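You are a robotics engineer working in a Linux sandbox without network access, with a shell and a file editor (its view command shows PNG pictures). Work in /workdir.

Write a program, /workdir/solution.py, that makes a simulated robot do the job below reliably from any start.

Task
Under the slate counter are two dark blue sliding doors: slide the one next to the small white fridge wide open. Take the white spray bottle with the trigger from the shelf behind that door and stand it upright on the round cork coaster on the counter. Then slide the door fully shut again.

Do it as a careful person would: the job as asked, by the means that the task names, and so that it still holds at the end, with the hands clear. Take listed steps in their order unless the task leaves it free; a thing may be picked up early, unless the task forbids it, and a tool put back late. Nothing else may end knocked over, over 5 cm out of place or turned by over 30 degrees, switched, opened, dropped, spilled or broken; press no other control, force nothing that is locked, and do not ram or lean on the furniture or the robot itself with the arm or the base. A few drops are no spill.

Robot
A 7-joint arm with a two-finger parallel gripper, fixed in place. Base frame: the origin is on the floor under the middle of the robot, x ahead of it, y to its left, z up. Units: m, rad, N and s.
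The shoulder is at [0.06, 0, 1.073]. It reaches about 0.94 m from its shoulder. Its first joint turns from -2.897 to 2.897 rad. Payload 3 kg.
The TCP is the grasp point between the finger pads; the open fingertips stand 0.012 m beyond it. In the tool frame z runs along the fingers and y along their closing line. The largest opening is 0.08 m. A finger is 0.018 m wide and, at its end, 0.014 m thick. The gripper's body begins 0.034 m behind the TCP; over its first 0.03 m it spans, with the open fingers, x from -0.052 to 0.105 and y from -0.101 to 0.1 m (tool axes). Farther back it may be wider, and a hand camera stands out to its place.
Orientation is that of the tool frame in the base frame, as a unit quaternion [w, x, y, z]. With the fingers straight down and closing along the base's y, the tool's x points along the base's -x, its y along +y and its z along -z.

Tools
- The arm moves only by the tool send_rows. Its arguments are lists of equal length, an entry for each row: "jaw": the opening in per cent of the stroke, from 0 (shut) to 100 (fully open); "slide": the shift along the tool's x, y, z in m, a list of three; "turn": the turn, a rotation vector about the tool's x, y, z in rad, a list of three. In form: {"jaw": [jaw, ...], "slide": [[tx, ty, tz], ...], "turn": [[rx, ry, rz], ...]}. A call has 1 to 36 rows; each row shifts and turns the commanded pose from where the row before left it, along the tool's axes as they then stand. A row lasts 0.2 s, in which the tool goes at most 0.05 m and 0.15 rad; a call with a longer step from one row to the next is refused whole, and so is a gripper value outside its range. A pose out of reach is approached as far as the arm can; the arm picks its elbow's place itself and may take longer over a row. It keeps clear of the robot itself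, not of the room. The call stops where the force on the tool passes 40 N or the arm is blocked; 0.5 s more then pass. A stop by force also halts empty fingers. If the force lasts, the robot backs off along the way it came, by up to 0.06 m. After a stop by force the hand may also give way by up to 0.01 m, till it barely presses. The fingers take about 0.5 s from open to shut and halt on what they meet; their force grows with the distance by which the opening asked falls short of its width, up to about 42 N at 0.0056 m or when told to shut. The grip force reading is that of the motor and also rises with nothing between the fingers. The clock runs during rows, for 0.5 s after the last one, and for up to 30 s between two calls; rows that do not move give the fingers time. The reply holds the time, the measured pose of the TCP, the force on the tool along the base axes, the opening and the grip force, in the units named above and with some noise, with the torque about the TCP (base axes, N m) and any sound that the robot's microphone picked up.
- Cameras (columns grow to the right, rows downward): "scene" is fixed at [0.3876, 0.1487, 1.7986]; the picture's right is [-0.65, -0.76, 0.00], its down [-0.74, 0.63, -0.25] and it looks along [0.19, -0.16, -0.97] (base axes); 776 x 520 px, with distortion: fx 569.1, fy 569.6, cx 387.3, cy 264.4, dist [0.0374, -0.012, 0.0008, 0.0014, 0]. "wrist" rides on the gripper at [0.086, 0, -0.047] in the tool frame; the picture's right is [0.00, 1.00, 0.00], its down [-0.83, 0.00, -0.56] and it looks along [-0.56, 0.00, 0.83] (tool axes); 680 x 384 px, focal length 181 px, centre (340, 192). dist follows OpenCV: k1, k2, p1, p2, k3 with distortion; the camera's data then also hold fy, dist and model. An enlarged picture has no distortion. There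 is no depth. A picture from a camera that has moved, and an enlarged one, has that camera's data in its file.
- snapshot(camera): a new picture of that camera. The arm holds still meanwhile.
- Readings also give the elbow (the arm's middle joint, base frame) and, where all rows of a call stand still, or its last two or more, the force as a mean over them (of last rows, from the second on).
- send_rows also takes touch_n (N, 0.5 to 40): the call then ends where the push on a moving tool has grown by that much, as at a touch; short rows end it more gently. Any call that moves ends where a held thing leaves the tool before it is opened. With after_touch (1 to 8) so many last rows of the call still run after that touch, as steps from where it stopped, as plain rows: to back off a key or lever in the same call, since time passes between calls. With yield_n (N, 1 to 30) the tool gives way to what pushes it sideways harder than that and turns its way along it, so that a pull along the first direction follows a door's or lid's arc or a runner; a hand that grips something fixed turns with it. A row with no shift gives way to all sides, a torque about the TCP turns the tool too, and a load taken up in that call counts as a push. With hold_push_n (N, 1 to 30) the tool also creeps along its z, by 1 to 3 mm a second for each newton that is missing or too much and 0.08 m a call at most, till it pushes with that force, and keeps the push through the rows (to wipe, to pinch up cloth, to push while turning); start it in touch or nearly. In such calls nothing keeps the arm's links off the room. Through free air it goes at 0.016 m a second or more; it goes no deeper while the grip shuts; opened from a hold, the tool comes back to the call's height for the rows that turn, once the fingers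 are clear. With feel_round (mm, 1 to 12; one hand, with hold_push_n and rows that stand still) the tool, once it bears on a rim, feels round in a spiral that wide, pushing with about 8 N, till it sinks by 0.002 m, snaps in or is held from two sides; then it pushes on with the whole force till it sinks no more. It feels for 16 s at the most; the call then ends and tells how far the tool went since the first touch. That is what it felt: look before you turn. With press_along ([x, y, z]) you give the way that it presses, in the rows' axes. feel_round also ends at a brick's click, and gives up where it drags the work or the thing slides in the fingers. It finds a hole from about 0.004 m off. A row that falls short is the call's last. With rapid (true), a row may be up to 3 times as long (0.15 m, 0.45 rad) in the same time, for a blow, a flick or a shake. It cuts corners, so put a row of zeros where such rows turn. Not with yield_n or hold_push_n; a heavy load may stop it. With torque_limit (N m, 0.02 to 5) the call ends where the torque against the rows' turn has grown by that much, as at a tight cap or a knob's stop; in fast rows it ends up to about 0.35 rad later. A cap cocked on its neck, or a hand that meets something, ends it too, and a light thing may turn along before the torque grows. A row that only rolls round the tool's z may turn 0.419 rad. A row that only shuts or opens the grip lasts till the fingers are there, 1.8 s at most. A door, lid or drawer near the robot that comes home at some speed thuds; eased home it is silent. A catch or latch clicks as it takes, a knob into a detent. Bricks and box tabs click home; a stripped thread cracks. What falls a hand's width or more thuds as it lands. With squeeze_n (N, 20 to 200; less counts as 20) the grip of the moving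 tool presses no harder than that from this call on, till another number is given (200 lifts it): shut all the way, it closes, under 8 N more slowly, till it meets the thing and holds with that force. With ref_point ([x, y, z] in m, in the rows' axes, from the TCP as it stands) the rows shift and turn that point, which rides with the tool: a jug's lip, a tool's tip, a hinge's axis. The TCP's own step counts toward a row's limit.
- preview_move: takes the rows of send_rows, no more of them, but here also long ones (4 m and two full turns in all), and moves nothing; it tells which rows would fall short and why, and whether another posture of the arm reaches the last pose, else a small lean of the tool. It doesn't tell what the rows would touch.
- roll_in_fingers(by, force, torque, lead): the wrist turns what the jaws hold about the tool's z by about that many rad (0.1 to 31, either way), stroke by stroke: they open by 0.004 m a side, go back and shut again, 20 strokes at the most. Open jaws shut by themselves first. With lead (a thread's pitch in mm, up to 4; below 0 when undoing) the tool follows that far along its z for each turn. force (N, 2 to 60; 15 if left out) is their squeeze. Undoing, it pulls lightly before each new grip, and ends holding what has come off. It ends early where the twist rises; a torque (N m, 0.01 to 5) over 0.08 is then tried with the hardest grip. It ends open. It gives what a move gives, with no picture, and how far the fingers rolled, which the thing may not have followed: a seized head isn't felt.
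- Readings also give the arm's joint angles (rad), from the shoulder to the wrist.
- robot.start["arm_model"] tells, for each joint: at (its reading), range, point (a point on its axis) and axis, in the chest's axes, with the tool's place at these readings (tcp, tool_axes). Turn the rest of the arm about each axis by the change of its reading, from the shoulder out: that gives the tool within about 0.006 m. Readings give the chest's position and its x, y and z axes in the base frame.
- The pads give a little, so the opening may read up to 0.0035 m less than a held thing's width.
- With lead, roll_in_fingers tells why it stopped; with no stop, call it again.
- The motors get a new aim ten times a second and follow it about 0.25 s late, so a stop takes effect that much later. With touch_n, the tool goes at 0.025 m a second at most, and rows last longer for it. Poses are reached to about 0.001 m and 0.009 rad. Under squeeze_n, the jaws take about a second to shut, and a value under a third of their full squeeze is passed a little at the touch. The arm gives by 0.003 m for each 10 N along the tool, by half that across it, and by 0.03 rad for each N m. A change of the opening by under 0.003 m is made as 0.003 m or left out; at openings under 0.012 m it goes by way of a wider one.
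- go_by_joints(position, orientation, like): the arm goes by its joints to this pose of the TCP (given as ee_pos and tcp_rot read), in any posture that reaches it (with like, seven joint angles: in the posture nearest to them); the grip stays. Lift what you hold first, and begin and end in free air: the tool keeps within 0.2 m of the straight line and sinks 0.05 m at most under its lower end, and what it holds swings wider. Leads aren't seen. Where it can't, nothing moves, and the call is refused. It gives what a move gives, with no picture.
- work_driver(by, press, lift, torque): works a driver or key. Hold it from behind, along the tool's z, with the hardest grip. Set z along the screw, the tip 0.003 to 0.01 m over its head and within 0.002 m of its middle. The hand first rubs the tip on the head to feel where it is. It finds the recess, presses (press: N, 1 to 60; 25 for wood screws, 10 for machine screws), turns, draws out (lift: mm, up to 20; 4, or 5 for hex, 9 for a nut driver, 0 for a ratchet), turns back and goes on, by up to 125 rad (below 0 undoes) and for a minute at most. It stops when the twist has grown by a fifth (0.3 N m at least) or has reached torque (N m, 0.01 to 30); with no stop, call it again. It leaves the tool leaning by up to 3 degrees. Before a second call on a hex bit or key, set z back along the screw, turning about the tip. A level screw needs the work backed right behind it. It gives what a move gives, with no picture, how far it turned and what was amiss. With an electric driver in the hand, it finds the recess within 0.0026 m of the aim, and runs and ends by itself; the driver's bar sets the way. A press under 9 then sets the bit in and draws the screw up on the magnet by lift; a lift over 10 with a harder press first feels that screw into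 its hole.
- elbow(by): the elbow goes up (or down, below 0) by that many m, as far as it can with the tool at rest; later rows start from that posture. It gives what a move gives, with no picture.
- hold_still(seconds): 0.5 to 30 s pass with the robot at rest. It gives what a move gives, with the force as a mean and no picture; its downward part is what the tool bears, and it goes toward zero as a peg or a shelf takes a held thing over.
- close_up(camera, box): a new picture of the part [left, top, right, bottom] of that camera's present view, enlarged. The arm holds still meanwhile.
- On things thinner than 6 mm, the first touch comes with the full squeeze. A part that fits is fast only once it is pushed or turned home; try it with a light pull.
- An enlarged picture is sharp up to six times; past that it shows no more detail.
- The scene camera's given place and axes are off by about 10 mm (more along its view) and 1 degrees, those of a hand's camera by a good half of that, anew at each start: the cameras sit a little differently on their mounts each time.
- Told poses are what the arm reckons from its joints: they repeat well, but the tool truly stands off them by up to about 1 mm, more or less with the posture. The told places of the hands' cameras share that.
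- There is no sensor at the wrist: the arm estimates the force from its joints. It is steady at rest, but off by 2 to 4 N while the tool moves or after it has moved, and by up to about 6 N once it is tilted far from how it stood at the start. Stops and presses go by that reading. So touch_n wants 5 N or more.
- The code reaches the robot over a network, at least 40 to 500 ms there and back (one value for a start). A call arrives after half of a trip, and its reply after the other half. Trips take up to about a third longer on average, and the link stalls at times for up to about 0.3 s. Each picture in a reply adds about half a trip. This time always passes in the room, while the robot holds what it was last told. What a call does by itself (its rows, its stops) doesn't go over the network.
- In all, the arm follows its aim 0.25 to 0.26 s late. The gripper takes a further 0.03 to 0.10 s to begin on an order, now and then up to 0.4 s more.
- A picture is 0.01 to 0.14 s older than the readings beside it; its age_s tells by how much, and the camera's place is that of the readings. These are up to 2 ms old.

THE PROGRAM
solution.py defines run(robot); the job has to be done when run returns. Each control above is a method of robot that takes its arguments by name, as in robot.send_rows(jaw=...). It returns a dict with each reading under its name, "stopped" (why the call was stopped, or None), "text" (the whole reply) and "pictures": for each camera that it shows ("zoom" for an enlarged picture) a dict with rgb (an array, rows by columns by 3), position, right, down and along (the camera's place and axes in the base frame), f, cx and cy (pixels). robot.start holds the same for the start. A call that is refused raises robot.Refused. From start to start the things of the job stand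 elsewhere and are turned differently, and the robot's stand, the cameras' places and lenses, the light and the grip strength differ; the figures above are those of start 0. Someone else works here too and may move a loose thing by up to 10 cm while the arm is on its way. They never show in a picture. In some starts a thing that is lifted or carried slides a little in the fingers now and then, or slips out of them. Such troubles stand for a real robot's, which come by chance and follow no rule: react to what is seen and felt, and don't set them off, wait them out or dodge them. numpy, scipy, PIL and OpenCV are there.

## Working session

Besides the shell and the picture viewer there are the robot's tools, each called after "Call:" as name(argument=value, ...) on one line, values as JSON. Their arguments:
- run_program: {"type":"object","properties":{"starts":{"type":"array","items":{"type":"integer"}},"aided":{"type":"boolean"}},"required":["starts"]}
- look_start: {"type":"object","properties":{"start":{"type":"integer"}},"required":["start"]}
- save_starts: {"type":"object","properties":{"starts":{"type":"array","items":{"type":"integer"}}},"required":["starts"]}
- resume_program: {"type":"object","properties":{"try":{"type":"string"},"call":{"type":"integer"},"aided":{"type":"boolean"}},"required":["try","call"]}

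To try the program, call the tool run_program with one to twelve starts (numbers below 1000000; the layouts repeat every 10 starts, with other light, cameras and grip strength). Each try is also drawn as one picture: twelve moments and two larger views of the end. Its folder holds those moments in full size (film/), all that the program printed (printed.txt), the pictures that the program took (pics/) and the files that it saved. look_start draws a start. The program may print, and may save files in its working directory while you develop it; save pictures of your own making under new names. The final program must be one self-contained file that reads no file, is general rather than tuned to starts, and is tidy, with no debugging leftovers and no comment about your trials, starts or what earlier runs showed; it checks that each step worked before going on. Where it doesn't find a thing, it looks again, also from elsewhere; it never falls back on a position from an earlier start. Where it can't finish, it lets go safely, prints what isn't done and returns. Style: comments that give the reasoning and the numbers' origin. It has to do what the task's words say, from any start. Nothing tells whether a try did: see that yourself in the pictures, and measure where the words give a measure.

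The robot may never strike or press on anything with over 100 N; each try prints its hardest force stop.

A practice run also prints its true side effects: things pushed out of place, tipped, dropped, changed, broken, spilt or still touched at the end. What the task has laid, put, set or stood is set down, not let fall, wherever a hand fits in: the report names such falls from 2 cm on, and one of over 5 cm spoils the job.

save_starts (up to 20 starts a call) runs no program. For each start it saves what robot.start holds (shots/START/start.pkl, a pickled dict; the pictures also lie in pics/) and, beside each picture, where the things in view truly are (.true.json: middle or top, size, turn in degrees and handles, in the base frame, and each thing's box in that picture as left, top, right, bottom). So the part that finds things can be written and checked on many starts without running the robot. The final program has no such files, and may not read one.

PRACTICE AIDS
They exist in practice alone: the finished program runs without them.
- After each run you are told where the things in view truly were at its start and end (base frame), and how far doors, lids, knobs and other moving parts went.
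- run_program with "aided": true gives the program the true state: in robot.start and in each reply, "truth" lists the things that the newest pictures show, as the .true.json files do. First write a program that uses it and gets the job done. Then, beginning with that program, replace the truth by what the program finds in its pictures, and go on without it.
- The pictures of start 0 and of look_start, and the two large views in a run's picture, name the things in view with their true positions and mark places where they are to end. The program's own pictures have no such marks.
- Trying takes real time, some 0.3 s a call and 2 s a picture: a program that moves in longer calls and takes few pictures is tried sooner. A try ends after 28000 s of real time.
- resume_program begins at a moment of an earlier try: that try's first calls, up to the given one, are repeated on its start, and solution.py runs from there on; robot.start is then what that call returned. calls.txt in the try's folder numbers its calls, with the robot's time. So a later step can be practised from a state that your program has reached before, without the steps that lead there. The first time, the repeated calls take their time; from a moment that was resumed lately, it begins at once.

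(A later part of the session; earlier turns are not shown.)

```bash
cd /workdir; sed -n 420,860p fin/final.py
```

```text
        places = self.arm.frames(chain)[-1][0]
        far = np.linalg.norm(np.diff(places, axis=0), axis=1).sum()
        # 35 rows for each root of a metre make 0.1 m/s² at most, which the bottle feels like a slope of 0.6 degrees.
        n = int(np.clip(max(35 * np.sqrt(far), 20 * np.linalg.norm(chain[-1] - chain[0])), 4, 36))
        shares = (1 - np.cos(np.linspace(0, np.pi, n + 1))) / 2
        places, axes = self.arm.frames(interp1d(np.linspace(0, 1, len(chain)), chain, axis=0)(shares))[-1]
        places[0], axes[0] = self.pose
        slides = np.einsum("ni,nij->nj", np.diff(places, axis=0), axes[:-1])
        turns = Rotation.from_matrix(axes[:-1].transpose(0, 2, 1) @ axes[1:]).as_rotvec()
        wary = {"touch_n": 12} if self.state.get("stopped") else {}  # after a stop, something may be in the way
        reply = self.call("send_rows", jaw=[self.jaw] * n, slide=slides.tolist(), turn=turns.tolist(), **wary)
        if reply["stopped"] or np.linalg.norm(self.place - places[-1]) > 0.006:
            raise Trouble(f"the hand did not get along its way ({reply['stopped'] or 'it fell short'})")

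    def carry(self, path):
        """Follow the postures without the jerks of moves by the joints. In rows the arm picks its own elbow, so
        go in pieces, the shorter the less room there is, and bring the elbow back to the path after each."""
        marks = np.r_[0, np.cumsum(np.linalg.norm(np.diff(path, axis=0), axis=1) + 1e-9)]
        along, done = interp1d(marks, path, axis=0), 0.0
        while done < marks[-1]:
            room = self.arm.clearance(along(np.linspace(done, min(done + 0.6, marks[-1]), 5)), with_hand=False)
            end = done + np.clip(6 * room.min(), 0.15, 0.6)
            end = end if end < marks[-1] - 0.05 else marks[-1]
            self.glide(along(np.linspace(done, end, 13)))
            if np.abs(self.posture - along(end)).max() > 0.06:
                self.take_posture(along(end))
            done = end

    def follow(self, path, stray=0.01, longest=0.7):
        """Go through the postures; with no load, in one call wherever they lie on a line to within `stray` rad."""
        path, i = np.array([self.posture, *path]), 0
        if self.arm.load and len(path) > 1:
            return self.carry(path)
        while i < len(path) - 1:
            j = i + 1
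            while j + 1 < len(path):
                chord, between = path[j + 1] - path[i], path[i:j + 1] - path[i]
                off = between - np.outer((between @ chord / (chord @ chord + 1e-9)).clip(0, 1), chord)
                if np.abs(chord).max() > longest or np.abs(off).max() > stray:
                    break
                j += 1
            self.take_posture(path[j])
            i = j

    def travel(self, plans):
        """Go through free air to the start of one of the cheapest plans (cost, chain, ...); return that plan."""
        if not plans:
            raise Trouble("the place is out of the arm's reach")
        plans = [(plan[0] + 0.15 * np.linalg.norm(plan[1][0] - self.posture), *plan[1:]) for plan in plans]
        plans.sort(key=lambda plan: plan[0])
        # If there is no way, or a call is refused: shorter calls, then dearer plans and thinner margins.
        for spread, margin, longest in ((0.3, 0.05, 0.7), (0.3, 0.05, 0.35), (1.5, 0.03, 0.35), (20, 0.015, 0.15)):
            good = [plan for plan in plans if plan[0] <= plans[0][0] + spread]
            path = self.arm.route(self.posture, [plan[1][0] for plan in good], margin)
            if path is None:
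                continue
            try:
                self.follow(path[1:], 0.03, longest)
            except Trouble:
                if self.state.get("stopped"):  # it met something or lost its load: do not push on
                    raise
                continue
            return min(good, key=lambda plan: np.abs(plan[1][0] - path[-1]).max())
        raise Trouble("no free way was found")


# ---------------------------------------------------------------- seeing

def best_fit(score, guess, spread, rounds=20, draws=200):
    """Maximise by the cross-entropy method: draw values, keep the best tenth, draw again around those.

    It stays within six spreads of the guess: farther off, a good score would be a chance likeness.
    """
    dice, mean, cover = np.random.default_rng(0), np.array(guess, float), np.diag(np.square(spread))
    low, high = mean - 6 * np.array(spread), mean + 6 * np.array(spread)
    for _ in range(rounds):
        drawn = dice.multivariate_normal(mean, cover, draws).clip(low, high)
        steps = drawn[np.argsort(-score(drawn))[:draws // 10]] - mean
        mean, cover = mean + steps.mean(0), 0.3 * cover + 0.7 * steps.T @ steps / len(steps)
    return mean, score(mean[None])[0]


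def ramp(values, low, high):
    """0 at `low`, 1 at `high`: a soft threshold."""
    return ((values - low) / (high - low)).clip(0, 1)


def read(image, pixels):
    """The image's values at these pixels; NaN outside it."""
    grid = np.float32(pixels).reshape(len(pixels), -1, 2)
    return cv2.remap(image, grid, None, cv2.INTER_LINEAR, borderValue=np.nan).reshape(pixels.shape[:-1])


def contrast(image, lines, width, strong):
    """For each line of pixels, from -1 to 1: is the image higher on its right than on its left?"""
    along = np.gradient(lines, axis=-2)
    side = width * along[..., ::-1] * vec(-1, 1) / (np.linalg.norm(along, axis=-1, keepdims=True) + 1e-9)
    return np.tanh(np.nan_to_num(read(image, lines + side) - read(image, lines - side)) / strong).mean(-1)


class Picture:
    """A picture with its camera. Colours are taken as ratios, so that brightness does not matter."""

    # The fingertips in the wrist camera's axes. An error of its mount (a shift, then a small rotation vector)
    # turns about this point, so that the tilt can be found later without undoing the fit to the fingers.
    PIVOT = vec(0, 0.037, 0.092)

    def __init__(self, data, white=1):
        self.place, self.axes = np.array(data["position"]), np.array([data["right"], data["down"], data["along"]]).T
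        self.focal, self.centre = vec(data["f"], data.get("fy", data["f"])), vec(data["cx"], data["cy"]) - 0.5
        self.radial = data.get("dist", [0, 0])[:2]
        # The blur and the added 12 levels keep the grain of dark parts out of the ratios.
        self.colours = cv2.GaussianBlur(np.float32(data["rgb"]), (0, 0), 0.7) + 12
        red, green, blue = cv2.split(self.colours / white)
        self.light = np.log((red + green + blue) / 3)
        self.blue = cv2.GaussianBlur(np.log(blue / red), (0, 0), 0.8)
        self.green = cv2.GaussianBlur(np.log(green / red), (0, 0), 0.8)
        # From -1 to 1. Grey lacks no red; the bottle's teal lacks 0.2 of it in glare, else 0.3 or more.
        self.teal = 2 * ramp((np.minimum(green, blue) - red) / green, 0.05, 0.17) - 1

    def project(self, points, mount):
        """Pixels of points in the base frame."""
        seen = (points - self.place) @ self.axes - mount[..., :3]
        seen = seen - np.cross(mount[..., 3:], seen - self.PIVOT)
        flat = seen[..., :2] / seen[..., 2:].clip(1e-3)
        r2 = (flat ** 2).sum(-1, keepdims=True).clip(0, 1)
        return self.centre + self.focal * flat * (1 + self.radial[0] * r2 + self.radial[1] * r2 ** 2)

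    def rays(self, pixels):
        """Rough lines of sight in the base frame."""
        return np.c_[(pixels - self.centre) / self.focal, np.ones(len(pixels))] @ self.axes.T


class Bottle:
    """Where the bottle is, as six numbers: the middle of its neck, its lean (a level rotation vector), its turn."""

    def __init__(self, numbers):
        self.numbers = np.array(numbers, float)
        self.neck, self.turn = self.numbers[:3], self.numbers[5]
        self.axes = turned([*self.numbers[3:5], 0]) @ rz(self.turn)
        self.foot = self.neck - NECK * self.axes[:, 2]

    def point(self, points):
        return self.foot + points @ self.axes.T

    def moved(self, before, after):
        """Where it gets to in a hand that goes from one pose to another."""
        swing = after[1] @ before[1].T
        axes = swing @ self.axes
        neck = after[0] + swing @ (self.neck - before[0])
        return Bottle([*neck, -axes[1, 2], axes[0, 2], np.arctan2(-axes[0, 1], axes[1, 1])])


class Eye:
    """There is no depth, so each thing is found by fitting its measured shape to the pictures."""

    def __init__(self, body):
        self.body, self.arm = body, body.arm
        self.mount, self.white = np.zeros(6), 1  # the wrist camera's error of mount and its colour cast
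        self.door_views = []

    def look(self):
        """A wrist picture. What the hand hides speaks neither for nor against the bottle."""
        body = self.body
        picture = Picture(body.call("snapshot", camera="wrist")["pictures"]["wrist"], self.white)
        finger = FINGER + body.gap / 2 * LEFT
        for part in (finger, finger * vec(1, -1, 1), PALM):
            picture.teal[self.covered(picture, body.place + part @ body.axes.T) & (picture.teal < 0)] = 0
        return picture

    def look_from_above(self):
        return Picture(self.body.call("snapshot", camera="scene")["pictures"]["scene"])

    def covered(self, picture, points):
        """The pixels within the outline of these points."""
        outline = cv2.convexHull(np.int32(picture.project(self.arm.to_base(points), self.mount).clip(-2000, 2000)))
        return cv2.fillConvexPoly(np.zeros(picture.light.shape, np.uint8), outline, 1) > 0

    def find_kitchen(self, pictures):
        """Set the kitchen frame to a few cm: the upright plane that is dark blue for the 1.18 m of both doors
        and white for the 0.58 m of the fridge on their right. Returns about the share of the blue it explains."""
        samples = []
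        for picture in pictures:
            rows, columns = np.mgrid[4:picture.light.shape[0]:8, 4:picture.light.shape[1]:8].reshape(2, -1)
            light, blue, green = (cv2.blur(image, (4, 4))[rows, columns] - np.median(image)
                                  for image in (picture.light, picture.blue, picture.green))
            tint = blue - green / 2  # against the median, which is the grey of slate and floor
            door = ramp(tint, 0.08, 0.2) * (light < 0.6)
            white = ramp(light, 0.5, 0.8) * ramp(np.abs(tint), 0.2, 0.1) * (np.abs(green) < 0.1)
            rays = picture.rays(np.c_[columns, rows])
            samples.append(np.c_[np.tile(picture.place, (len(rays), 1)), rays, door, white])
        x, y, z, dx, dy, dz, door, white = np.vstack(samples).T

        def score(fronts):
            cos, sin = np.cos(fronts[:, :1]), np.sin(fronts[:, :1])
            far = (fronts[:, 1:2] - x * cos - y * sin) / (dx * cos + dy * sin + 1e-9)
            v = (y + far * dy) * cos - (x + far * dx) * sin - fronts[:, 2:]
            hit = (far > 0) & (np.abs(z + far * dz - 0.45) < 0.39)
            # White before the doors costs nothing: it may be the arm.
            return ((hit & (np.abs(v - 0.57) < 0.59)) @ (door - 0.35 * (1 - white))
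                    + (hit & (np.abs(v + 0.35) < 0.29)) @ (white - 0.5) / 2) / (door.sum() + 10)

        # Every yaw, distance and side from which the arm could work the door; in batches, to spare memory.
        grid = np.mgrid[-1.6:1.7:0.1, 0.35:0.95:0.05, -0.8:0.5:0.2].reshape(3, -1).T
        scores = np.concatenate([score(batch) for batch in np.array_split(grid, 60)])
        (yaw, u, v), quality = best_fit(score, grid[scores.argmax()], [0.06, 0.04, 0.12], rounds=12)
        self.arm.yaw, self.arm.origin = yaw, rz(yaw) @ vec(u, v, 0)
        return quality

    def calibrate(self):
        """Find the wrist camera's shift (some 6 mm) and colour cast from the open fingers. Best quality: 1."""
        body = self.body
        picture = Picture(body.call("close_up", camera="wrist", box=[200, 210, 480, 368])["pictures"]["zoom"])
        # Before the dark door, the brightest twelfth is neutral: the fingers' grey links, or the fridge.
        unclipped = picture.colours[picture.colours.max(2) < 260]
        white = np.median(unclipped[np.argsort(-unclipped.sum(1))[:len(unclipped) // 12]], 0)
        self.white = white / white.mean()
        one = np.linspace(FINGER_EDGES[:, 0], FINGER_EDGES[:, 1], 10, axis=1)[:, 1:-1] + body.gap / 2 * LEFT
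        edges = self.arm.to_base(body.place + np.vstack([one, one[:, ::-1] * vec(1, -1, 1)]) @ body.axes.T)

        def score(width):
            return lambda mounts: contrast(picture.light, picture.project(edges, mounts[:, None, None]),
                                           width, 0.8).mean(1)

        # One edge is easily taken for another. So try each shift up to thrice the stated error, with wide edges
        # that catch a near miss, and make the six best peaks exact with narrow ones.
        grid = 0.0015 * np.mgrid[-12:13, -12:13, -18:19:2, :1, :1, :1].squeeze().transpose(1, 2, 3, 0)
        rough = score(3.5)(grid.reshape(-1, 6)).reshape(grid.shape[:3])
        peaks = rough == maximum_filter(rough, 3)
        fits = [best_fit(score(1.2), peak, [0.001, 0.001, 0.002, 0, 0, 0.008], draws=600)
                for peak in grid[peaks][np.argsort(-rough[peaks])[:6]]]
        self.mount, quality = max(fits, key=lambda fit: fit[1])
        return quality

    def match_door(self, picture, edges, poses, width):
        """Up to 1 for each step of light or blue that shows. A pose: the kitchen's yaw, x, y; the camera's tilt."""
        lines = np.linspace(edges[:, [0, 1, 2]], edges[:, [0, 1, 3]], 16, axis=1)
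        points = np.einsum("nij,ekj->neki", rz(poses[:, 0]), lines) + (poses[:, 1:4] * vec(1, 1, 0))[:, None, None]
        pixels = picture.project(points, (self.mount + poses * vec(0, 0, 0, 1, 1, 1))[:, None, None])
        return (contrast(picture.light, pixels, width, 0.4) @ edges[:, 4]
                + contrast(picture.blue, pixels, width + 0.7, 0.15) @ edges[:, 5])

    def study_front(self):
        """Look, and fit the kitchen frame and the camera's tilt to all views of the shut door."""
        self.door_views.append(self.look())

        def score(width):
            # The last term holds the tilt near its stated size, 0.01 rad.
            return lambda poses: (np.mean([self.match_door(view, DOOR_EDGES, poses, width)
                                           for view in self.door_views], 0) - 150 * (poses[:, 3:] ** 2).sum(1))

        pose = vec(self.arm.yaw, *self.arm.origin[:2], 0, 0, 0)
        if len(self.door_views) == 1:
            pose, _ = best_fit(score(4), pose, [0.02, 0.04, 0.04, 0, 0, 0], rounds=8, draws=3000)
        pose, quality = best_fit(score(1), pose, [0.008, 0.004, 0.004, 0.005, 0.005, 0.002], rounds=25, draws=400)
        self.arm.yaw, self.arm.origin = pose[0], vec(*pose[1:3], 0)
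        self.mount[3:] += pose[3:] * (len(self.door_views) > 1)  # one view cannot tell a tilt from a shift
        return quality

    def find_handle(self, picture, near):
        """How far the door stands open, searched for within 5 cm of `near`, and the quality of that."""
        shifts = near + np.arange(-0.05, 0.05, 0.0005)
        poses = np.array([[self.arm.yaw, *self.arm.to_base(v * LEFT)[:2], 0, 0, 0] for v in shifts])
        match = self.match_door(picture, DOOR_EDGES[:3], poses, 1)
        return shifts[match.argmax()], match.max()

    def match_bottle(self, picture, candidates, lenient=False):
        """For each candidate: the teal within the outline that its teal parts would have, and that outline's area.

        Lenient also takes teal that is a pixel away, so that a blurred picture does not pass for a bad fit.
        """
        corners = np.vstack([*TEAL_PARTS, HEAD]) - NECK * UP
        axes = turned(candidates[:, 3:] * vec(1, 1, 0)) @ rz(candidates[:, 5])
        points = self.arm.to_base(candidates[:, None, :3] + corners @ axes.transpose(0, 2, 1))
        pixels = picture.project(points, self.mount).clip(-100, 800) + 100  # on a sheet with a blank border
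        teal = cv2.dilate(picture.teal, None) if lenient else picture.teal
        sheet = np.pad(teal, ((100, 810 - teal.shape[0]), (100, 810 - teal.shape[1])))
        near_side = np.einsum("ni,ni->n", self.arm.to_room(picture.place) - candidates[:, :3], axes[:, :, 0]) > 0
        ends, results = np.cumsum([len(part) for part in TEAL_PARTS]), []
        for outline, side in zip(pixels, near_side):
            (left, top), (right, bottom) = np.int32(outline.min(0)), np.int32(outline.max(0)) + 2
            canvas = np.zeros((bottom - top, right - left), np.float32)
            *parts, head = np.split(np.int32(16 * (outline - (left, top))), ends)  # in 16ths of a pixel
            for part in parts:
                cv2.fillConvexPoly(canvas, cv2.convexHull(part), 1, shift=4)
            for face in (head[int(side)::2], head[:4]):  # the white head's near side and top hide some teal
                cv2.fillConvexPoly(canvas, cv2.convexHull(face.copy()), 0, shift=4)
            inside = canvas * sheet[top:bottom, left:right]
            results.append((inside.sum(), np.count_nonzero(inside) + 10))
        return np.array(results).T

    def fit_bottle(self, pictures, guess, spread, rounds=20):
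        """The best bottle near the guess, and its quality in each picture.

        The quality is near 1 where all of the outline is teal, under 0.5 at 1 cm to the side, -1 on no teal.
        """
        def score(candidates):
            return sum(self.match_bottle(picture, candidates)[0] for picture in pictures)

        numbers, _ = best_fit(score, guess.numbers, spread, rounds, draws=30 * np.count_nonzero(spread))
        qualities = [np.divide(*self.match_bottle(picture, numbers[None], True))[0] for picture in pictures]
        return Bottle(numbers), qualities

    def find_bottle(self, pictures, height):
        """The bottle, if it stands at this height. It takes two pictures: in one, a turn looks like its mirror."""
        last, fits = pictures[-1], []
        eye = self.arm.to_room(last.place + last.axes @ self.mount[:3])
        _, _, sizes, middles = cv2.connectedComponentsWithStats(np.uint8(last.teal > 0))
        for ray in last.rays(middles[1:][sizes[1:, 4] > 40]) @ rz(self.arm.yaw):
            # Any teal patch may be collar and stem, if their height puts it on the shelf or the counter.
            spots = [eye + ray * (height + z - eye[2]) / ray[2] for z in (0.214, 0.22, 0.226, 0.232)]
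            spots = [(u, v, height + NECK) for u, v, _ in spots if ray[2] < 0 and 0 < u < 0.45 and -0.05 < v < 0.6]
            for side in (0, 180) if spots else ():
                seeds = np.array([(*spot, 0, 0, deg(side + turn)) for spot in spots for turn in range(-75, 90, 15)])
                seed = Bottle(seeds[sum(self.match_bottle(picture, seeds)[0] for picture in pictures).argmax()])
                fits.append(self.fit_bottle(pictures, seed, [0.012, 0.006, 0, 0, 0, 0.3], rounds=8)[0].numbers)
        if not fits:
            return None, [0]
        teal, area = np.sum([self.match_bottle(picture, np.array(fits)) for picture in pictures], 0)
        best = fits[(teal * (teal / area) ** 2).argmax()]  # a clean fit beats a big one on the teal label
        return self.fit_bottle(pictures, Bottle(best), [0.006, 0.003, 0.002, 0, 0, 0.2])

    def find_coaster(self, picture, mount, bottle=None):
        """The middle of the coaster's top, and about the share of it that shows.

        The counter is mapped in cells of 2 mm. The coaster is a disc of cork, 0.047 in radius, with no cork
        around it, which tells it from the wider baskets of the same colour.
        """
        grid = np.mgrid[-0.04:0.39:0.002, -0.02:0.62:0.002, COASTER_TOP:1].transpose(1, 2, 3, 0)[:, :, 0]
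        pixels = picture.project(self.arm.to_base(grid), mount)
        hidden = np.float32(np.where(self.covered(picture, bottle.point(BODY)), np.nan, 0)) if bottle else 0
        light, blue, green = (read(image + hidden, pixels) for image in (picture.light, picture.blue, picture.green))
        if np.isnan(light).mean() > 0.9:
            return None, 0
        blue, green = blue - np.nanmedian(blue), green - np.nanmedian(green)  # against the slate
        cork = (blue < -0.38) & (green > -0.5)                                # much less blue, but not red
        slate = (light < np.nanpercentile(light, 20) + 0.5) & (np.abs(green) < 0.2) & ~cork
        radius = 0.002 * np.hypot(*np.mgrid[-32:33, -32:33])

        def share(mask, inner, outer):
            ring = np.float32((radius >= inner) & (radius < outer))
            return cv2.filter2D(np.float32(mask), -1, ring / ring.sum())[32:-32, 32:-32]

        match = share(cork, 0, 0.047) - share(slate, 0, 0.047) - 5 * share(cork, 0.053, 0.064)
        best = np.unravel_index(match.argmax(), match.shape)
        return grid[32:-32, 32:-32][best], match[best]


# ---------------------------------------------------------------- the job

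class Job:
    """The steps. A plan is (cost, chain of postures, whatever else its step needs to know)."""

    def __init__(self, robot):
        self.body = Body(robot)
        self.arm, self.eye = self.body.arm, Eye(self.body)
        self.door, self.door_moved = 0.0, False  # how far it stands open
        self.held = self.held_at = None          # the bottle as last seen in the hand, and the hand's pose then
        self.taken_from = self.left_at = None    # where its foot stood before the last grasp, and where it is now
        self.coaster = None                      # the middle of its top, as last seen

    def plans(self, poses, *notes, extra=0.0, with_hand=True):
        return [(cost + extra, chain, *notes) for cost, chain in self.arm.tracks(poses, with_hand)]

    def roomy(self, plans, slack, with_hand=True):
        """Those of the cheapest plans that leave room for the centimetre by which a nearer look may alter them."""
        return [plan for plan in sorted(plans, key=lambda plan: plan[0])[:300]
                if self.arm.slack(plan[1]).min() > slack and self.arm.clearance(plan[1], with_hand).min() > 0.012]

    def go_near(self, poses):
        """Go to one of these poses, the earlier the better; tells whether any was within reach."""
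        plans = [plan for i, pose in enumerate(poses) for plan in self.plans([pose], extra=0.15 * i)]
        if plans:
            self.body.travel(plans)
        return bool(plans)

    # ---- the door

    def face_door(self, v):
        """Stand back so far that the wrist camera takes in the door from end to end."""
        return self.go_near([(vec(u, v - shift, z), hand())
                             for u in (-0.14, -0.11) for z in (0.66, 0.7) for shift in (0, 0.08, 0.15)])

    def find_door(self):
        """Find the kitchen frame roughly from above, then exactly from the front; else turn and look again."""
        body, eye = self.body, self.eye
        pictures = [Picture(data) for data in body.robot.start["pictures"].values()]
        for turn, v in ((0.5, 0.2), (-1.0, 0.12), (0.5, 0.28), (0.3, 0.2)):
            # Each limit is about half of what a right fit scores.
            if eye.find_kitchen(pictures) > 0.15 and self.face_door(v):
                eye.door_views = []
                if eye.calibrate() > 0.3 and eye.study_front() > 3:
                    return
            else:
                body.shift(np.zeros(3), axes=rz(turn) @ body.axes)
            pictures += [eye.look(), eye.look_from_above()]
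        raise Trouble("the door was not found")

    def see_handle(self):
        """Find the handle near its last place; if it does not show, step back and aside and look again."""
        for step in (None, vec(-0.02, 0.02, 0), vec(0, -0.04, 0)):
            if step is not None:
                self.body.shift(step, 0.005, touch_n=8)
            if self.door_moved:
                picture = self.eye.look()
            else:
                self.eye.study_front()
                picture = self.eye.door_views[-1]
            v, quality = self.eye.find_handle(picture, self.door)
            if quality > 0.6:  # more than half of a clear edge
                self.door = v
                return
        raise Trouble("the handle is not to be seen")

    def plan_stroke(self, goal):
        """Plans to slide the door to `goal`, or else part of the way. The handle spans z from 0.49 to 0.63."""
        for share in (1, 0.55, 0.3):
            end, plans = self.door + share * (goal - self.door), []
            for z in (0.615, 0.56):
                path = line(vec(-0.06, self.door, z), vec(ON_HANDLE, self.door, z),
                            vec(ON_HANDLE, end, z), vec(-0.045, end, z))
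                for pitch in (-5, 0, 5, 10):
                    plans += self.plans([(p, hand(0, pitch)) for p in path], end, z, pitch, with_hand=False)
            plans = self.roomy(plans, 0.02, with_hand=False)
            if plans:
                return plans
        return []

    def stroke(self, goal):
        """Take the handle, slide the door towards `goal` and let go. Tells whether it met its stop."""
        body = self.body
        body.grip(0.024)  # 6 mm on each side of the handle; wider, a finger would meet the frame post
        _, chain, end, z, pitch = body.travel(self.plan_stroke(goal))
        for _ in range(2):  # the second look is from straight ahead
            self.see_handle()
            body.creep_to(vec(-0.04, self.door, z), hand(0, pitch))
        try:
            body.creep_to(vec(ON_HANDLE, self.door, z))
            body.grip(0)
            if not 0.008 < body.gap < 0.016:  # the handle is 0.012 wide
                raise Trouble("the handle is not between the fingers")
```

```bash
cd /workdir; sed -n 860,1300p fin/final.py
```

```text
                raise Trouble("the handle is not between the fingers")
            self.door_moved, start = True, body.place
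            way, whole = 1 if goal else -1, abs(end - goal) < 1e-6
            self.slide_along(chain, way, end - way * 0.015 if whole else end)
            du, dv, _ = body.place - start
            if dv > 0.25:  # the track has led the hand, and shows the kitchen's yaw better than a picture
                self.arm.yaw -= du / dv
            return whole and self.ease_home(way)
        finally:
            body.take_posture(body.posture, body.pose)  # drop the strain, lest the freed hand spring aside
            body.grip(0.022)
            body.shift((-0.048 - body.place[0]) * IN, 0.01)

    def slide_along(self, chain, way, stop):
        """Slide the held door in pieces, between which the elbow is kept on its plan."""
        body = self.body
        while way * (stop - body.place[1]) > 0.008:
            body.steer(chain)
            push = body.force[0]
            give = 0.0002 * push if abs(push) > 6 else 0  # the arm gives 0.0003 m/N; 6 N may be mere error
            blocked = body.shift(vec(give, way * min(0.07, abs(stop - body.place[1])), 0))
            self.door = body.place[1]
            if blocked or body.gap < 0.008:
                raise Trouble("the door does not follow the hand")

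    def ease_home(self, way):
        """Push on at 5 mm a second. The door's drag may also pass for a touch, but then it still moves."""
        body = self.body
        for _ in range(4):
            before = body.place[1]
            touched = body.shift(way * 0.03 * LEFT, 0.001, touch_n=10)
            self.door = body.place[1]
            if touched and abs(self.door - before) < 0.002:
                return True
        return False

    def slide_door(self, goal):
        """Slide the door till its stop is felt and, with the hand off it, the door is seen to be there."""
        self.arm.keep_out[0], reason = DOORWAY, "the door did not reach its stop"
        for _ in range(6):
            try:
                if self.stroke(goal):
                    self.see_handle()
                    if abs(self.door - goal) < 0.004 + 0.02 * goal:  # shut to 4 mm, open to 15 mm
                        return
            except Trouble as trouble:
                reason = trouble
                print("Trying again:", trouble)
        raise Trouble(reason)

    # ---- finding the bottle

    def note_standing(self, foot):
        """The bottle is not in the hand; routes go round it."""
        self.held, self.arm.load, self.left_at = None, [], foot
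        self.arm.keep_out[1:] = [[foot - vec(0.065, 0.065, 0), foot + vec(0.065, 0.065, 0.28)]]

    def survey(self, height, stations):
        """Look from one station after another till two views running agree on an upright bottle."""
        views = []
        for poses in stations:
            if self.go_near(poses):
                views = [*views[-1:], self.eye.look()]
                if len(views) == 2:
                    bottle, qualities = self.eye.find_bottle(views, height)
                    if min(qualities) > 0.6:
                        self.note_standing(bottle.foot)
                        return bottle, views
        raise Trouble("the bottle is not seen standing")

    def survey_shelf(self):
        """Stations across the doorway, at the height of the neck, from where the collar shows under the head."""
        self.arm.keep_out[0] = SHELF_SPACE
        return self.survey(SHELF, [
            [(vec(u, v, z), hand(yaw + more)) for u in (-0.03, -0.06) for z in (0.63, 0.66) for more in (0, 10, -10)]
            for v, yaw in ((0.30, -20), (0.14, 0), (0.26, -10), (0.36, -10), (0.2, 0))])

    def survey_counter(self, spot):
        """Stations around the spot, so far back that both the head and the coaster are in view."""
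        neck = vec(*spot[:2], COASTER_TOP + NECK)
        return self.survey(COASTER_TOP, [
            [(neck - back * ahead(yaw + more), hand(yaw + more, 10)) for back in (0.17, 0.2) for more in (0, 10, -10)]
            for yaw in (0, -35, 10, -20, 30)])

    def approach(self, bottle, views, chain):
        """Follow the chain towards the bottle. It may be moved meanwhile, so look at every other posture."""
        for done in range(0, len(chain) + 1, 2):
            self.body.follow(chain[max(done - 1, 1):done + 1])
            seen, qualities = self.eye.fit_bottle([*views, self.eye.look()], bottle, [0.004, 0.003, 0.002, 0, 0, 0.1])
            moved = np.linalg.norm(seen.neck - bottle.neck) > 0.012 or abs(seen.turn - bottle.turn) > 0.3
            if moved or qualities[-1] < 0.6:
                raise Trouble("the bottle is no longer where it was")
        return seen

    def back_off(self, chain):
        """Go back along the chain to its start."""
        self.body.follow(chain[:max(self.body.progress(chain), 1)][::-1])

    # ---- taking the bottle

    def plan_neck(self, bottle):
        """Plans to go in level, take the neck, lift it 3 cm and come out the same way."""
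        plans = []
        for yaw in range(-45, 46, 5):
            # Square on, the head lies across the fingers; far askew, its end would meet the gripper's body.
            askew = abs(np.degrees(wrap(2 * (bottle.turn - deg(yaw))) / 2))
            if askew > 42:
                continue
            grasp = bottle.neck - 0.003 * ahead(yaw)  # the pads' middle is 3 mm beyond the TCP
            back = ahead(yaw) * max(grasp[0] - 0.02, 0.1) / ahead(yaw)[0]
            way_in = line(grasp - back, grasp - 0.045 * ahead(yaw))
            way_out = line(grasp + 0.012 * UP, grasp + 0.03 * UP - 0.04 * ahead(yaw), grasp + 0.03 * UP - back)
            # Best are level fingers. Raised more than 5 degrees, the palm would meet the bottle's shoulder.
            for pitch in (-4, 0, 4, 8):
                poses = [(p, hand(yaw, pitch)) for p in [*way_in, grasp - 0.02 * ahead(yaw), grasp, *way_out]]
                plans += self.plans(poses, len(way_in), yaw, pitch, extra=(askew / 40) ** 2 + abs(pitch) / 3)
        return self.roomy(plans, 0.03)

    def carry_out(self, chain):
        """Keep to the straight way out, also after a stop: a slip of the bottle may jolt the hand into one."""
        for _ in range(3):
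            self.see_held()
            try:
                return self.body.follow(chain[self.body.progress(chain) + 1:])
            except Trouble as trouble:
                print("Trying again:", trouble)
        raise Trouble("the bottle's way out is blocked")

    def grasp(self, bottle, views, plans):
        body = self.body
        body.grip(0.046)  # 8 mm on each side of the neck, and a finger still passes inside the trigger
        _, chain, near, yaw, pitch = body.travel(plans)
        try:
            bottle = self.approach(bottle, views, chain[:near])
            grasp = bottle.neck - 0.003 * ahead(yaw)
            body.creep_to(grasp - 0.035 * ahead(yaw), hand(yaw, pitch))
            body.creep_to(grasp)
            body.grip(0)
            if not 0.026 < body.gap < 0.034:
                raise Trouble("the neck is not between the fingers")
            self.held, self.held_at, self.taken_from = bottle, body.pose, bottle.foot
            del self.arm.keep_out[1:]
            body.shift(0.012 * UP, 0.004)
            self.carry_out(chain[near + 2:])
            self.see_held()
        except Trouble:
            if not self.holding():
                if body.gap > 0.005:  # empty fingers stay shut: opening, they might hook the trigger
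                    body.grip(0.046)
                self.back_off(chain[:near + 1])
            raise

    def plan_nozzle(self, bottle, spot):
        """Plans to take the nozzle by its top and bottom, bring it to `spot`, and slip off its end sideways."""
        nozzle, plans = bottle.point(NOZZLE), []
        for yaw in range(-30, 31, 5):
            for pitch in (-4, -7, -10, -13):         # raised fingers keep the forearm under the counter's rail
                for short in (0.003, 0.006, 0.009):  # a shallower grip gains reach
                    axes, flat = hand(yaw, pitch, -90), hand(yaw, -3, -90)
                    fingers = axes[:, 2]
                    grasp, off = nozzle - short * fingers, spot + 0.045 * bottle.axes[:, 1]
                    way_in = line(grasp - fingers * (grasp[0] - 0.03) / fingers[0], grasp - 0.06 * fingers)
                    carried = line(grasp + 0.005 * UP, spot + 0.005 * UP, step=0.02)
                    poses = [(p, axes) for p in [*way_in, grasp - 0.03 * fingers, grasp, *carried]]
                    # The bottle hangs plumb; levelled at the end, the hand lets it down on its whole foot.
                    poses += [(carried[-1], hand(yaw, (pitch - 3) / 2, -90)), (carried[-1], flat)]
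                    way_out = [(p, flat) for p in line(off, off - 0.1 * flat[:, 2])]
                    plans += self.plans(poses + way_out, len(way_in), len(poses), axes, short,
                                        extra=300 * short + (pitch / 10) ** 2)
        return plans

    def draw_nearer(self, bottle, views):
        """Where the neck is beyond reach, the higher nozzle may not be: lift the bottle 5 mm by it and bring it
        forward till the neck is 0.91 m from the shoulder (3 cm within reach), with the foot still on the shelf."""
        body = self.body
        shoulder, v = self.arm.to_room(self.arm.shoulder), max(bottle.foot[1], 0.145)  # room for the hand's width
        u = shoulder[0] + np.sqrt(max(0.91 ** 2 - (shoulder[1] - v) ** 2 - (shoulder[2] - bottle.neck[2]) ** 2, 0))
        spot = vec(max(min(u, bottle.foot[0] - 0.02), 0.135), v, SHELF) + bottle.axes @ NOZZLE
        body.grip(0.032)  # the nozzle is 0.015 high
        _, chain, near, down, axes, short = body.travel(self.plan_nozzle(bottle, spot))
        try:
            grasp = self.approach(bottle, views, chain[:near]).point(NOZZLE) - short * axes[:, 2]
            body.follow(chain[near:near + 1])
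            body.creep_to(grasp - 0.025 * axes[:, 2], axes)
            body.creep_to(grasp, within=0.012 - short)  # as long as the fingertips pass the nozzle's middle
            body.grip(0)
            if not 0.01 < body.gap < 0.022:
                raise Trouble("the nozzle is not between the fingers")
        except Trouble:
            body.grip(0.032)
            self.back_off(chain[:near + 1])
            raise
        try:
            body.follow(chain[near + 2:down])
            body.shift(-0.015 * UP, 0.002, touch_n=5)
        finally:
            body.grip(0.032)
            body.shift((spot[2] - body.place[2]) * UP, 0.003)
            body.shift(0.045 * bottle.axes[:, 1], 0.003)
            body.follow(chain[down + 1:])

    def take(self, bottle, views):
        """Take the bottle by its neck, or else draw it nearer."""
        plans = self.plan_neck(bottle)
        if plans:
            self.grasp(bottle, views, plans)
        elif bottle.foot[2] < UNDER_COUNTER:
            self.draw_nearer(bottle, views)
        else:
            raise Trouble("the neck is out of the arm's reach")

    # ---- carrying the bottle

    def holding(self):
        """Even from behind the pads, the neck keeps them 0.01 apart. If the bottle is lost, it is below the hand."""
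        if self.held and self.body.gap < 0.004:
            u, v, z = self.held.moved(self.held_at, self.body.pose).foot
            self.note_standing(vec(u, v, SHELF if z < UNDER_COUNTER else COASTER_TOP))
        return self.held is not None

    def see_held(self):
        """Find how the bottle sits in the hand, where it may slide and swing. Returns the picture."""
        picture = self.eye.look()
        if not self.holding():
            raise Trouble("the bottle has left the fingers")
        place, axes = self.body.pose
        guess = self.held.moved(self.held_at, (place, axes))
        if self.body.gap < BEHIND_PADS:  # start from the middle of where it can hang there
            guess = Bottle([*place - 0.016 * level(axes[:, 2]) - 0.02 * UP, 0, 0, guess.turn])
        for across, down in ((0.002, 0.004), (0.003, 0.01)):  # a slide is mostly downwards
            bottle, (quality,) = self.eye.fit_bottle([picture], guess, [across, across, down, 0.06, 0.06, 0.1])
            if quality > 0.7:
                break
        # In the hand's own shade the teal may not show; then the fingers' gap has to vouch for the guess.
        self.held, self.held_at = bottle if quality > 0.45 else guess, (place, axes)
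        self.arm.load = [(4, *(self.held.point(vec(x, y, z)) - place) @ axes, r) for x, y, z, r in BOTTLE_BALLS]
        return picture

    def upright_pose(self, spot):
        """The hand's pose that has the held bottle upright on this spot, and turned as it is."""
        swing = rz(self.held.turn) @ self.held.axes.T
        return spot + NECK * UP + swing @ (self.held_at[0] - self.held.neck), swing @ self.held_at[1]

    def level_pose(self, spot, yaw):
        """The pose of a level hand that has the held bottle's neck over this spot, and its foot about on it."""
        place, axes = self.held_at
        return spot + NECK * UP + hand(yaw) @ axes.T @ (place - self.held.neck), hand(yaw)

    def find_coaster(self):
        """From above, which is good to 3 cm; then by the wrist camera, past either end of the held bottle's head."""
        rough, quality = self.eye.find_coaster(self.eye.look_from_above(), np.zeros(6))
        best, best_quality = rough if quality > 0.5 else None, 0.5
        for back, side, v in ((0.16, 0.29, 0.3), (0.14, -0.38, 0.3), (0.11, 0.3, 0.15), (0.2, 0.36, 0.4)):
            # While it has not been seen, search along the free stretch of the counter.
            over = (vec(0.15, v, COASTER_TOP) if best is None else best) + 0.07 * UP
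            self.go_near([self.level_pose(over + rz(deg(yaw)) @ vec(-back, side, 0), yaw)
                          for yaw in (0, -15, 15, -30, -45)])
            coaster, quality = self.eye.find_coaster(self.see_held(), self.eye.mount)
            if quality > best_quality:
                best, best_quality = coaster, quality
            if quality > 0.8:
                break
        if best is None:
            raise Trouble("the coaster was not found")
        return best

    def bring_over(self, spot, height):
        """Bring the bottle's foot this high over the spot. Returns the chain for the empty hand's way out."""
        plans, load = [], self.arm.load
        self.arm.load = []  # on these paths it is meant to touch down
        for yaw in range(-45, 31, 15):
            place, axes = self.level_pose(spot, yaw)
            over, back = place + height * UP, max(place[0] - 0.02, 0.12) / ahead(yaw)[0] * ahead(yaw)
            way_in = line(over - back, over) if spot[2] < UNDER_COUNTER else [over]
            way_out = line(place, place - back)
            plans += self.plans([(p, axes) for p in [*way_in, (over + place) / 2, *way_out]],
                                len(way_in), len(way_out), extra=((yaw + 10) / 45) ** 2)
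        self.arm.load = load
        _, chain, steps_in, steps_out = self.body.travel(plans)
        self.body.follow(chain[1:steps_in])
        return chain[-steps_out:]

    def free_finger(self, neck):
        """Pulling on a wedged finger would drag the bottle. So push it down, where the support takes the force
        (some 30 N), and slantwise, to keep the palm off the shoulder. If it sticks, rock the hand and push again."""
        body = self.body
        axes = body.axes
        body.grip(0.039)
        for rock in (0, 0.08, -0.05, 0.12):
            body.shift(np.zeros(3), axes=axes @ ry(rock))
            if not body.shift(neck - 0.002 * level(axes[:, 2]) - body.place, 0.002):
                return
        body.grip(0)
        raise Trouble("a finger is stuck behind the trigger")

    def set_down(self, spot, way_out):
        """Right the bottle, lower it till its weight (6.3 N) is off the hand, and let go."""
        body = self.body
        for height in (0.02, 0.012):  # it may swing as it is righted, so look twice
            self.see_held()
            body.creep_to(*self.upright_pose(spot + height * UP))
        for _ in range(3):
            foot = self.held.moved(self.held_at, body.pose).foot
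            touched = body.shift((spot[2] - 0.012 - foot[2]) * UP, 0.002, touch_n=6)
            self.see_held()
            if touched and self.held.foot[2] < spot[2] + 0.008:  # both felt and seen
                break
        else:
            raise Trouble("the bottle did not come to stand")
        # If the bottle has slid down, the fingers are behind the trigger and would hook it. So open them a
        # little, sink to the neck (up to 7 mm lower, should it stand beside the coaster), and leave downwards.
        neck = vec(*self.held.neck[:2], np.clip(self.held.neck[2], spot[2] + NECK - 0.007, spot[2] + NECK))
        if body.gap < BEHIND_PADS:
            self.free_finger(neck)
        self.note_standing(spot)
        body.grip(0.039)
        body.shift((neck[2] - 0.003 - body.place[2]) * UP, 0.003, touch_n=8)
        body.grip(0.065)
        body.shift(-0.06 * level(body.axes[:, 2]) - 0.015 * UP, 0.01)
        body.follow(way_out[3:])

    def place(self):
        for _ in range(3):
            try:
                self.coaster = self.find_coaster()
                self.set_down(self.coaster, self.bring_over(self.coaster, 0.06))
                return
            except Trouble as trouble:
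                print("Trying again:", trouble)
                if not self.holding():
                    self.body.shift(-0.08 * level(self.body.axes[:, 2]), 0.005, touch_n=8)
                    return
        raise Trouble("the bottle could not be set down on the coaster")

    def on_coaster(self, bottle, views):
        """Within 2 cm of its middle the coaster bears the bottle well. The foot hides all of it but the front
        rim, a fifth at most; if less than half of that shows in either view, it is still where it was seen."""
        found = [self.eye.find_coaster(view, self.eye.mount, bottle) for view in views]
        coaster, quality = max(found, key=lambda one: one[1])
        if quality > 0.1:
            self.coaster = coaster
        return self.coaster is not None and np.linalg.norm((bottle.foot - self.coaster)[:2]) < 0.02

    def move_bottle(self):
        """Take the bottle from wherever it is seen to stand, till that is on the coaster."""
        bottle, views = self.survey_shelf()
        for _ in range(8):
            try:
                self.take(bottle, views)
            except Trouble as trouble:
                if self.holding():  # it is not in free air, where routes have to begin
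                    raise
                print("Trying again:", trouble)
            if self.holding():
                self.place()
            if self.left_at[2] < UNDER_COUNTER:
                bottle, views = self.survey_shelf()
            else:
                bottle, views = self.survey_counter(self.left_at)
                if self.on_coaster(bottle, views):
                    return
                print("Trying again: the bottle does not stand on the coaster's middle")
        raise Trouble("the bottle did not get onto the coaster")

    def let_go(self):
        """Stand a held bottle back where it came from. If that fails too, holding it is safer than dropping it."""
        if not self.holding():
            return
        u, v, z = self.taken_from
        spot = vec(min(u, 0.14) if z < UNDER_COUNTER else u, v, z)  # the shelf's front is within easier reach
        inside = self.body.place[0] > 0.05 and self.body.place[2] < UNDER_COUNTER
        try:
            self.set_down(spot, [] if inside else self.bring_over(spot, 0.03))
        except Trouble as trouble:
            print("The bottle could not be put back:", trouble)


def run(robot):
    job = Job(robot)
    steps = [("find the door", job.find_door),
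             ("slide the door open", lambda: job.slide_door(TRAVEL)),
             ("stand the bottle on the coaster", job.move_bottle),
             ("slide the door shut", lambda: job.slide_door(0.0)),
             ("take the hand well clear", lambda: job.face_door(0.1))]
    for i, (_, step) in enumerate(steps):
        try:
            step()
        except Trouble as trouble:
            print(f"Not done: {', '.join(name for name, _ in steps[i:])} ({trouble}).")
            job.let_go()
            return
    print("Done: the bottle stands on the coaster and the door is shut.")
```

```bash
cd /workdir; python -m pyflakes fin/final.py 2>&1 | head; awk 'length>120' fin/final.py | wc -l; grep -n -i -E "trial|start [0-9]|run [0-9]|open\(|truth|pickle|debug" fin/final.py; cp fin/final.py solution.py; cp fin/final.py fin/final_v4.py; md5sum solution.py fin/final.py; python -c "import solution; print('ok')"; ls runs | tail -5
```

```text
python3.13: No module named pyflakes
0
b506d4102fe6ae4ec7871b5f9d485f10  solution.py
b506d4102fe6ae4ec7871b5f9d485f10  fin/final.py
ok
044_start300
044_start311
044_start322
044_start344
044_start366
```

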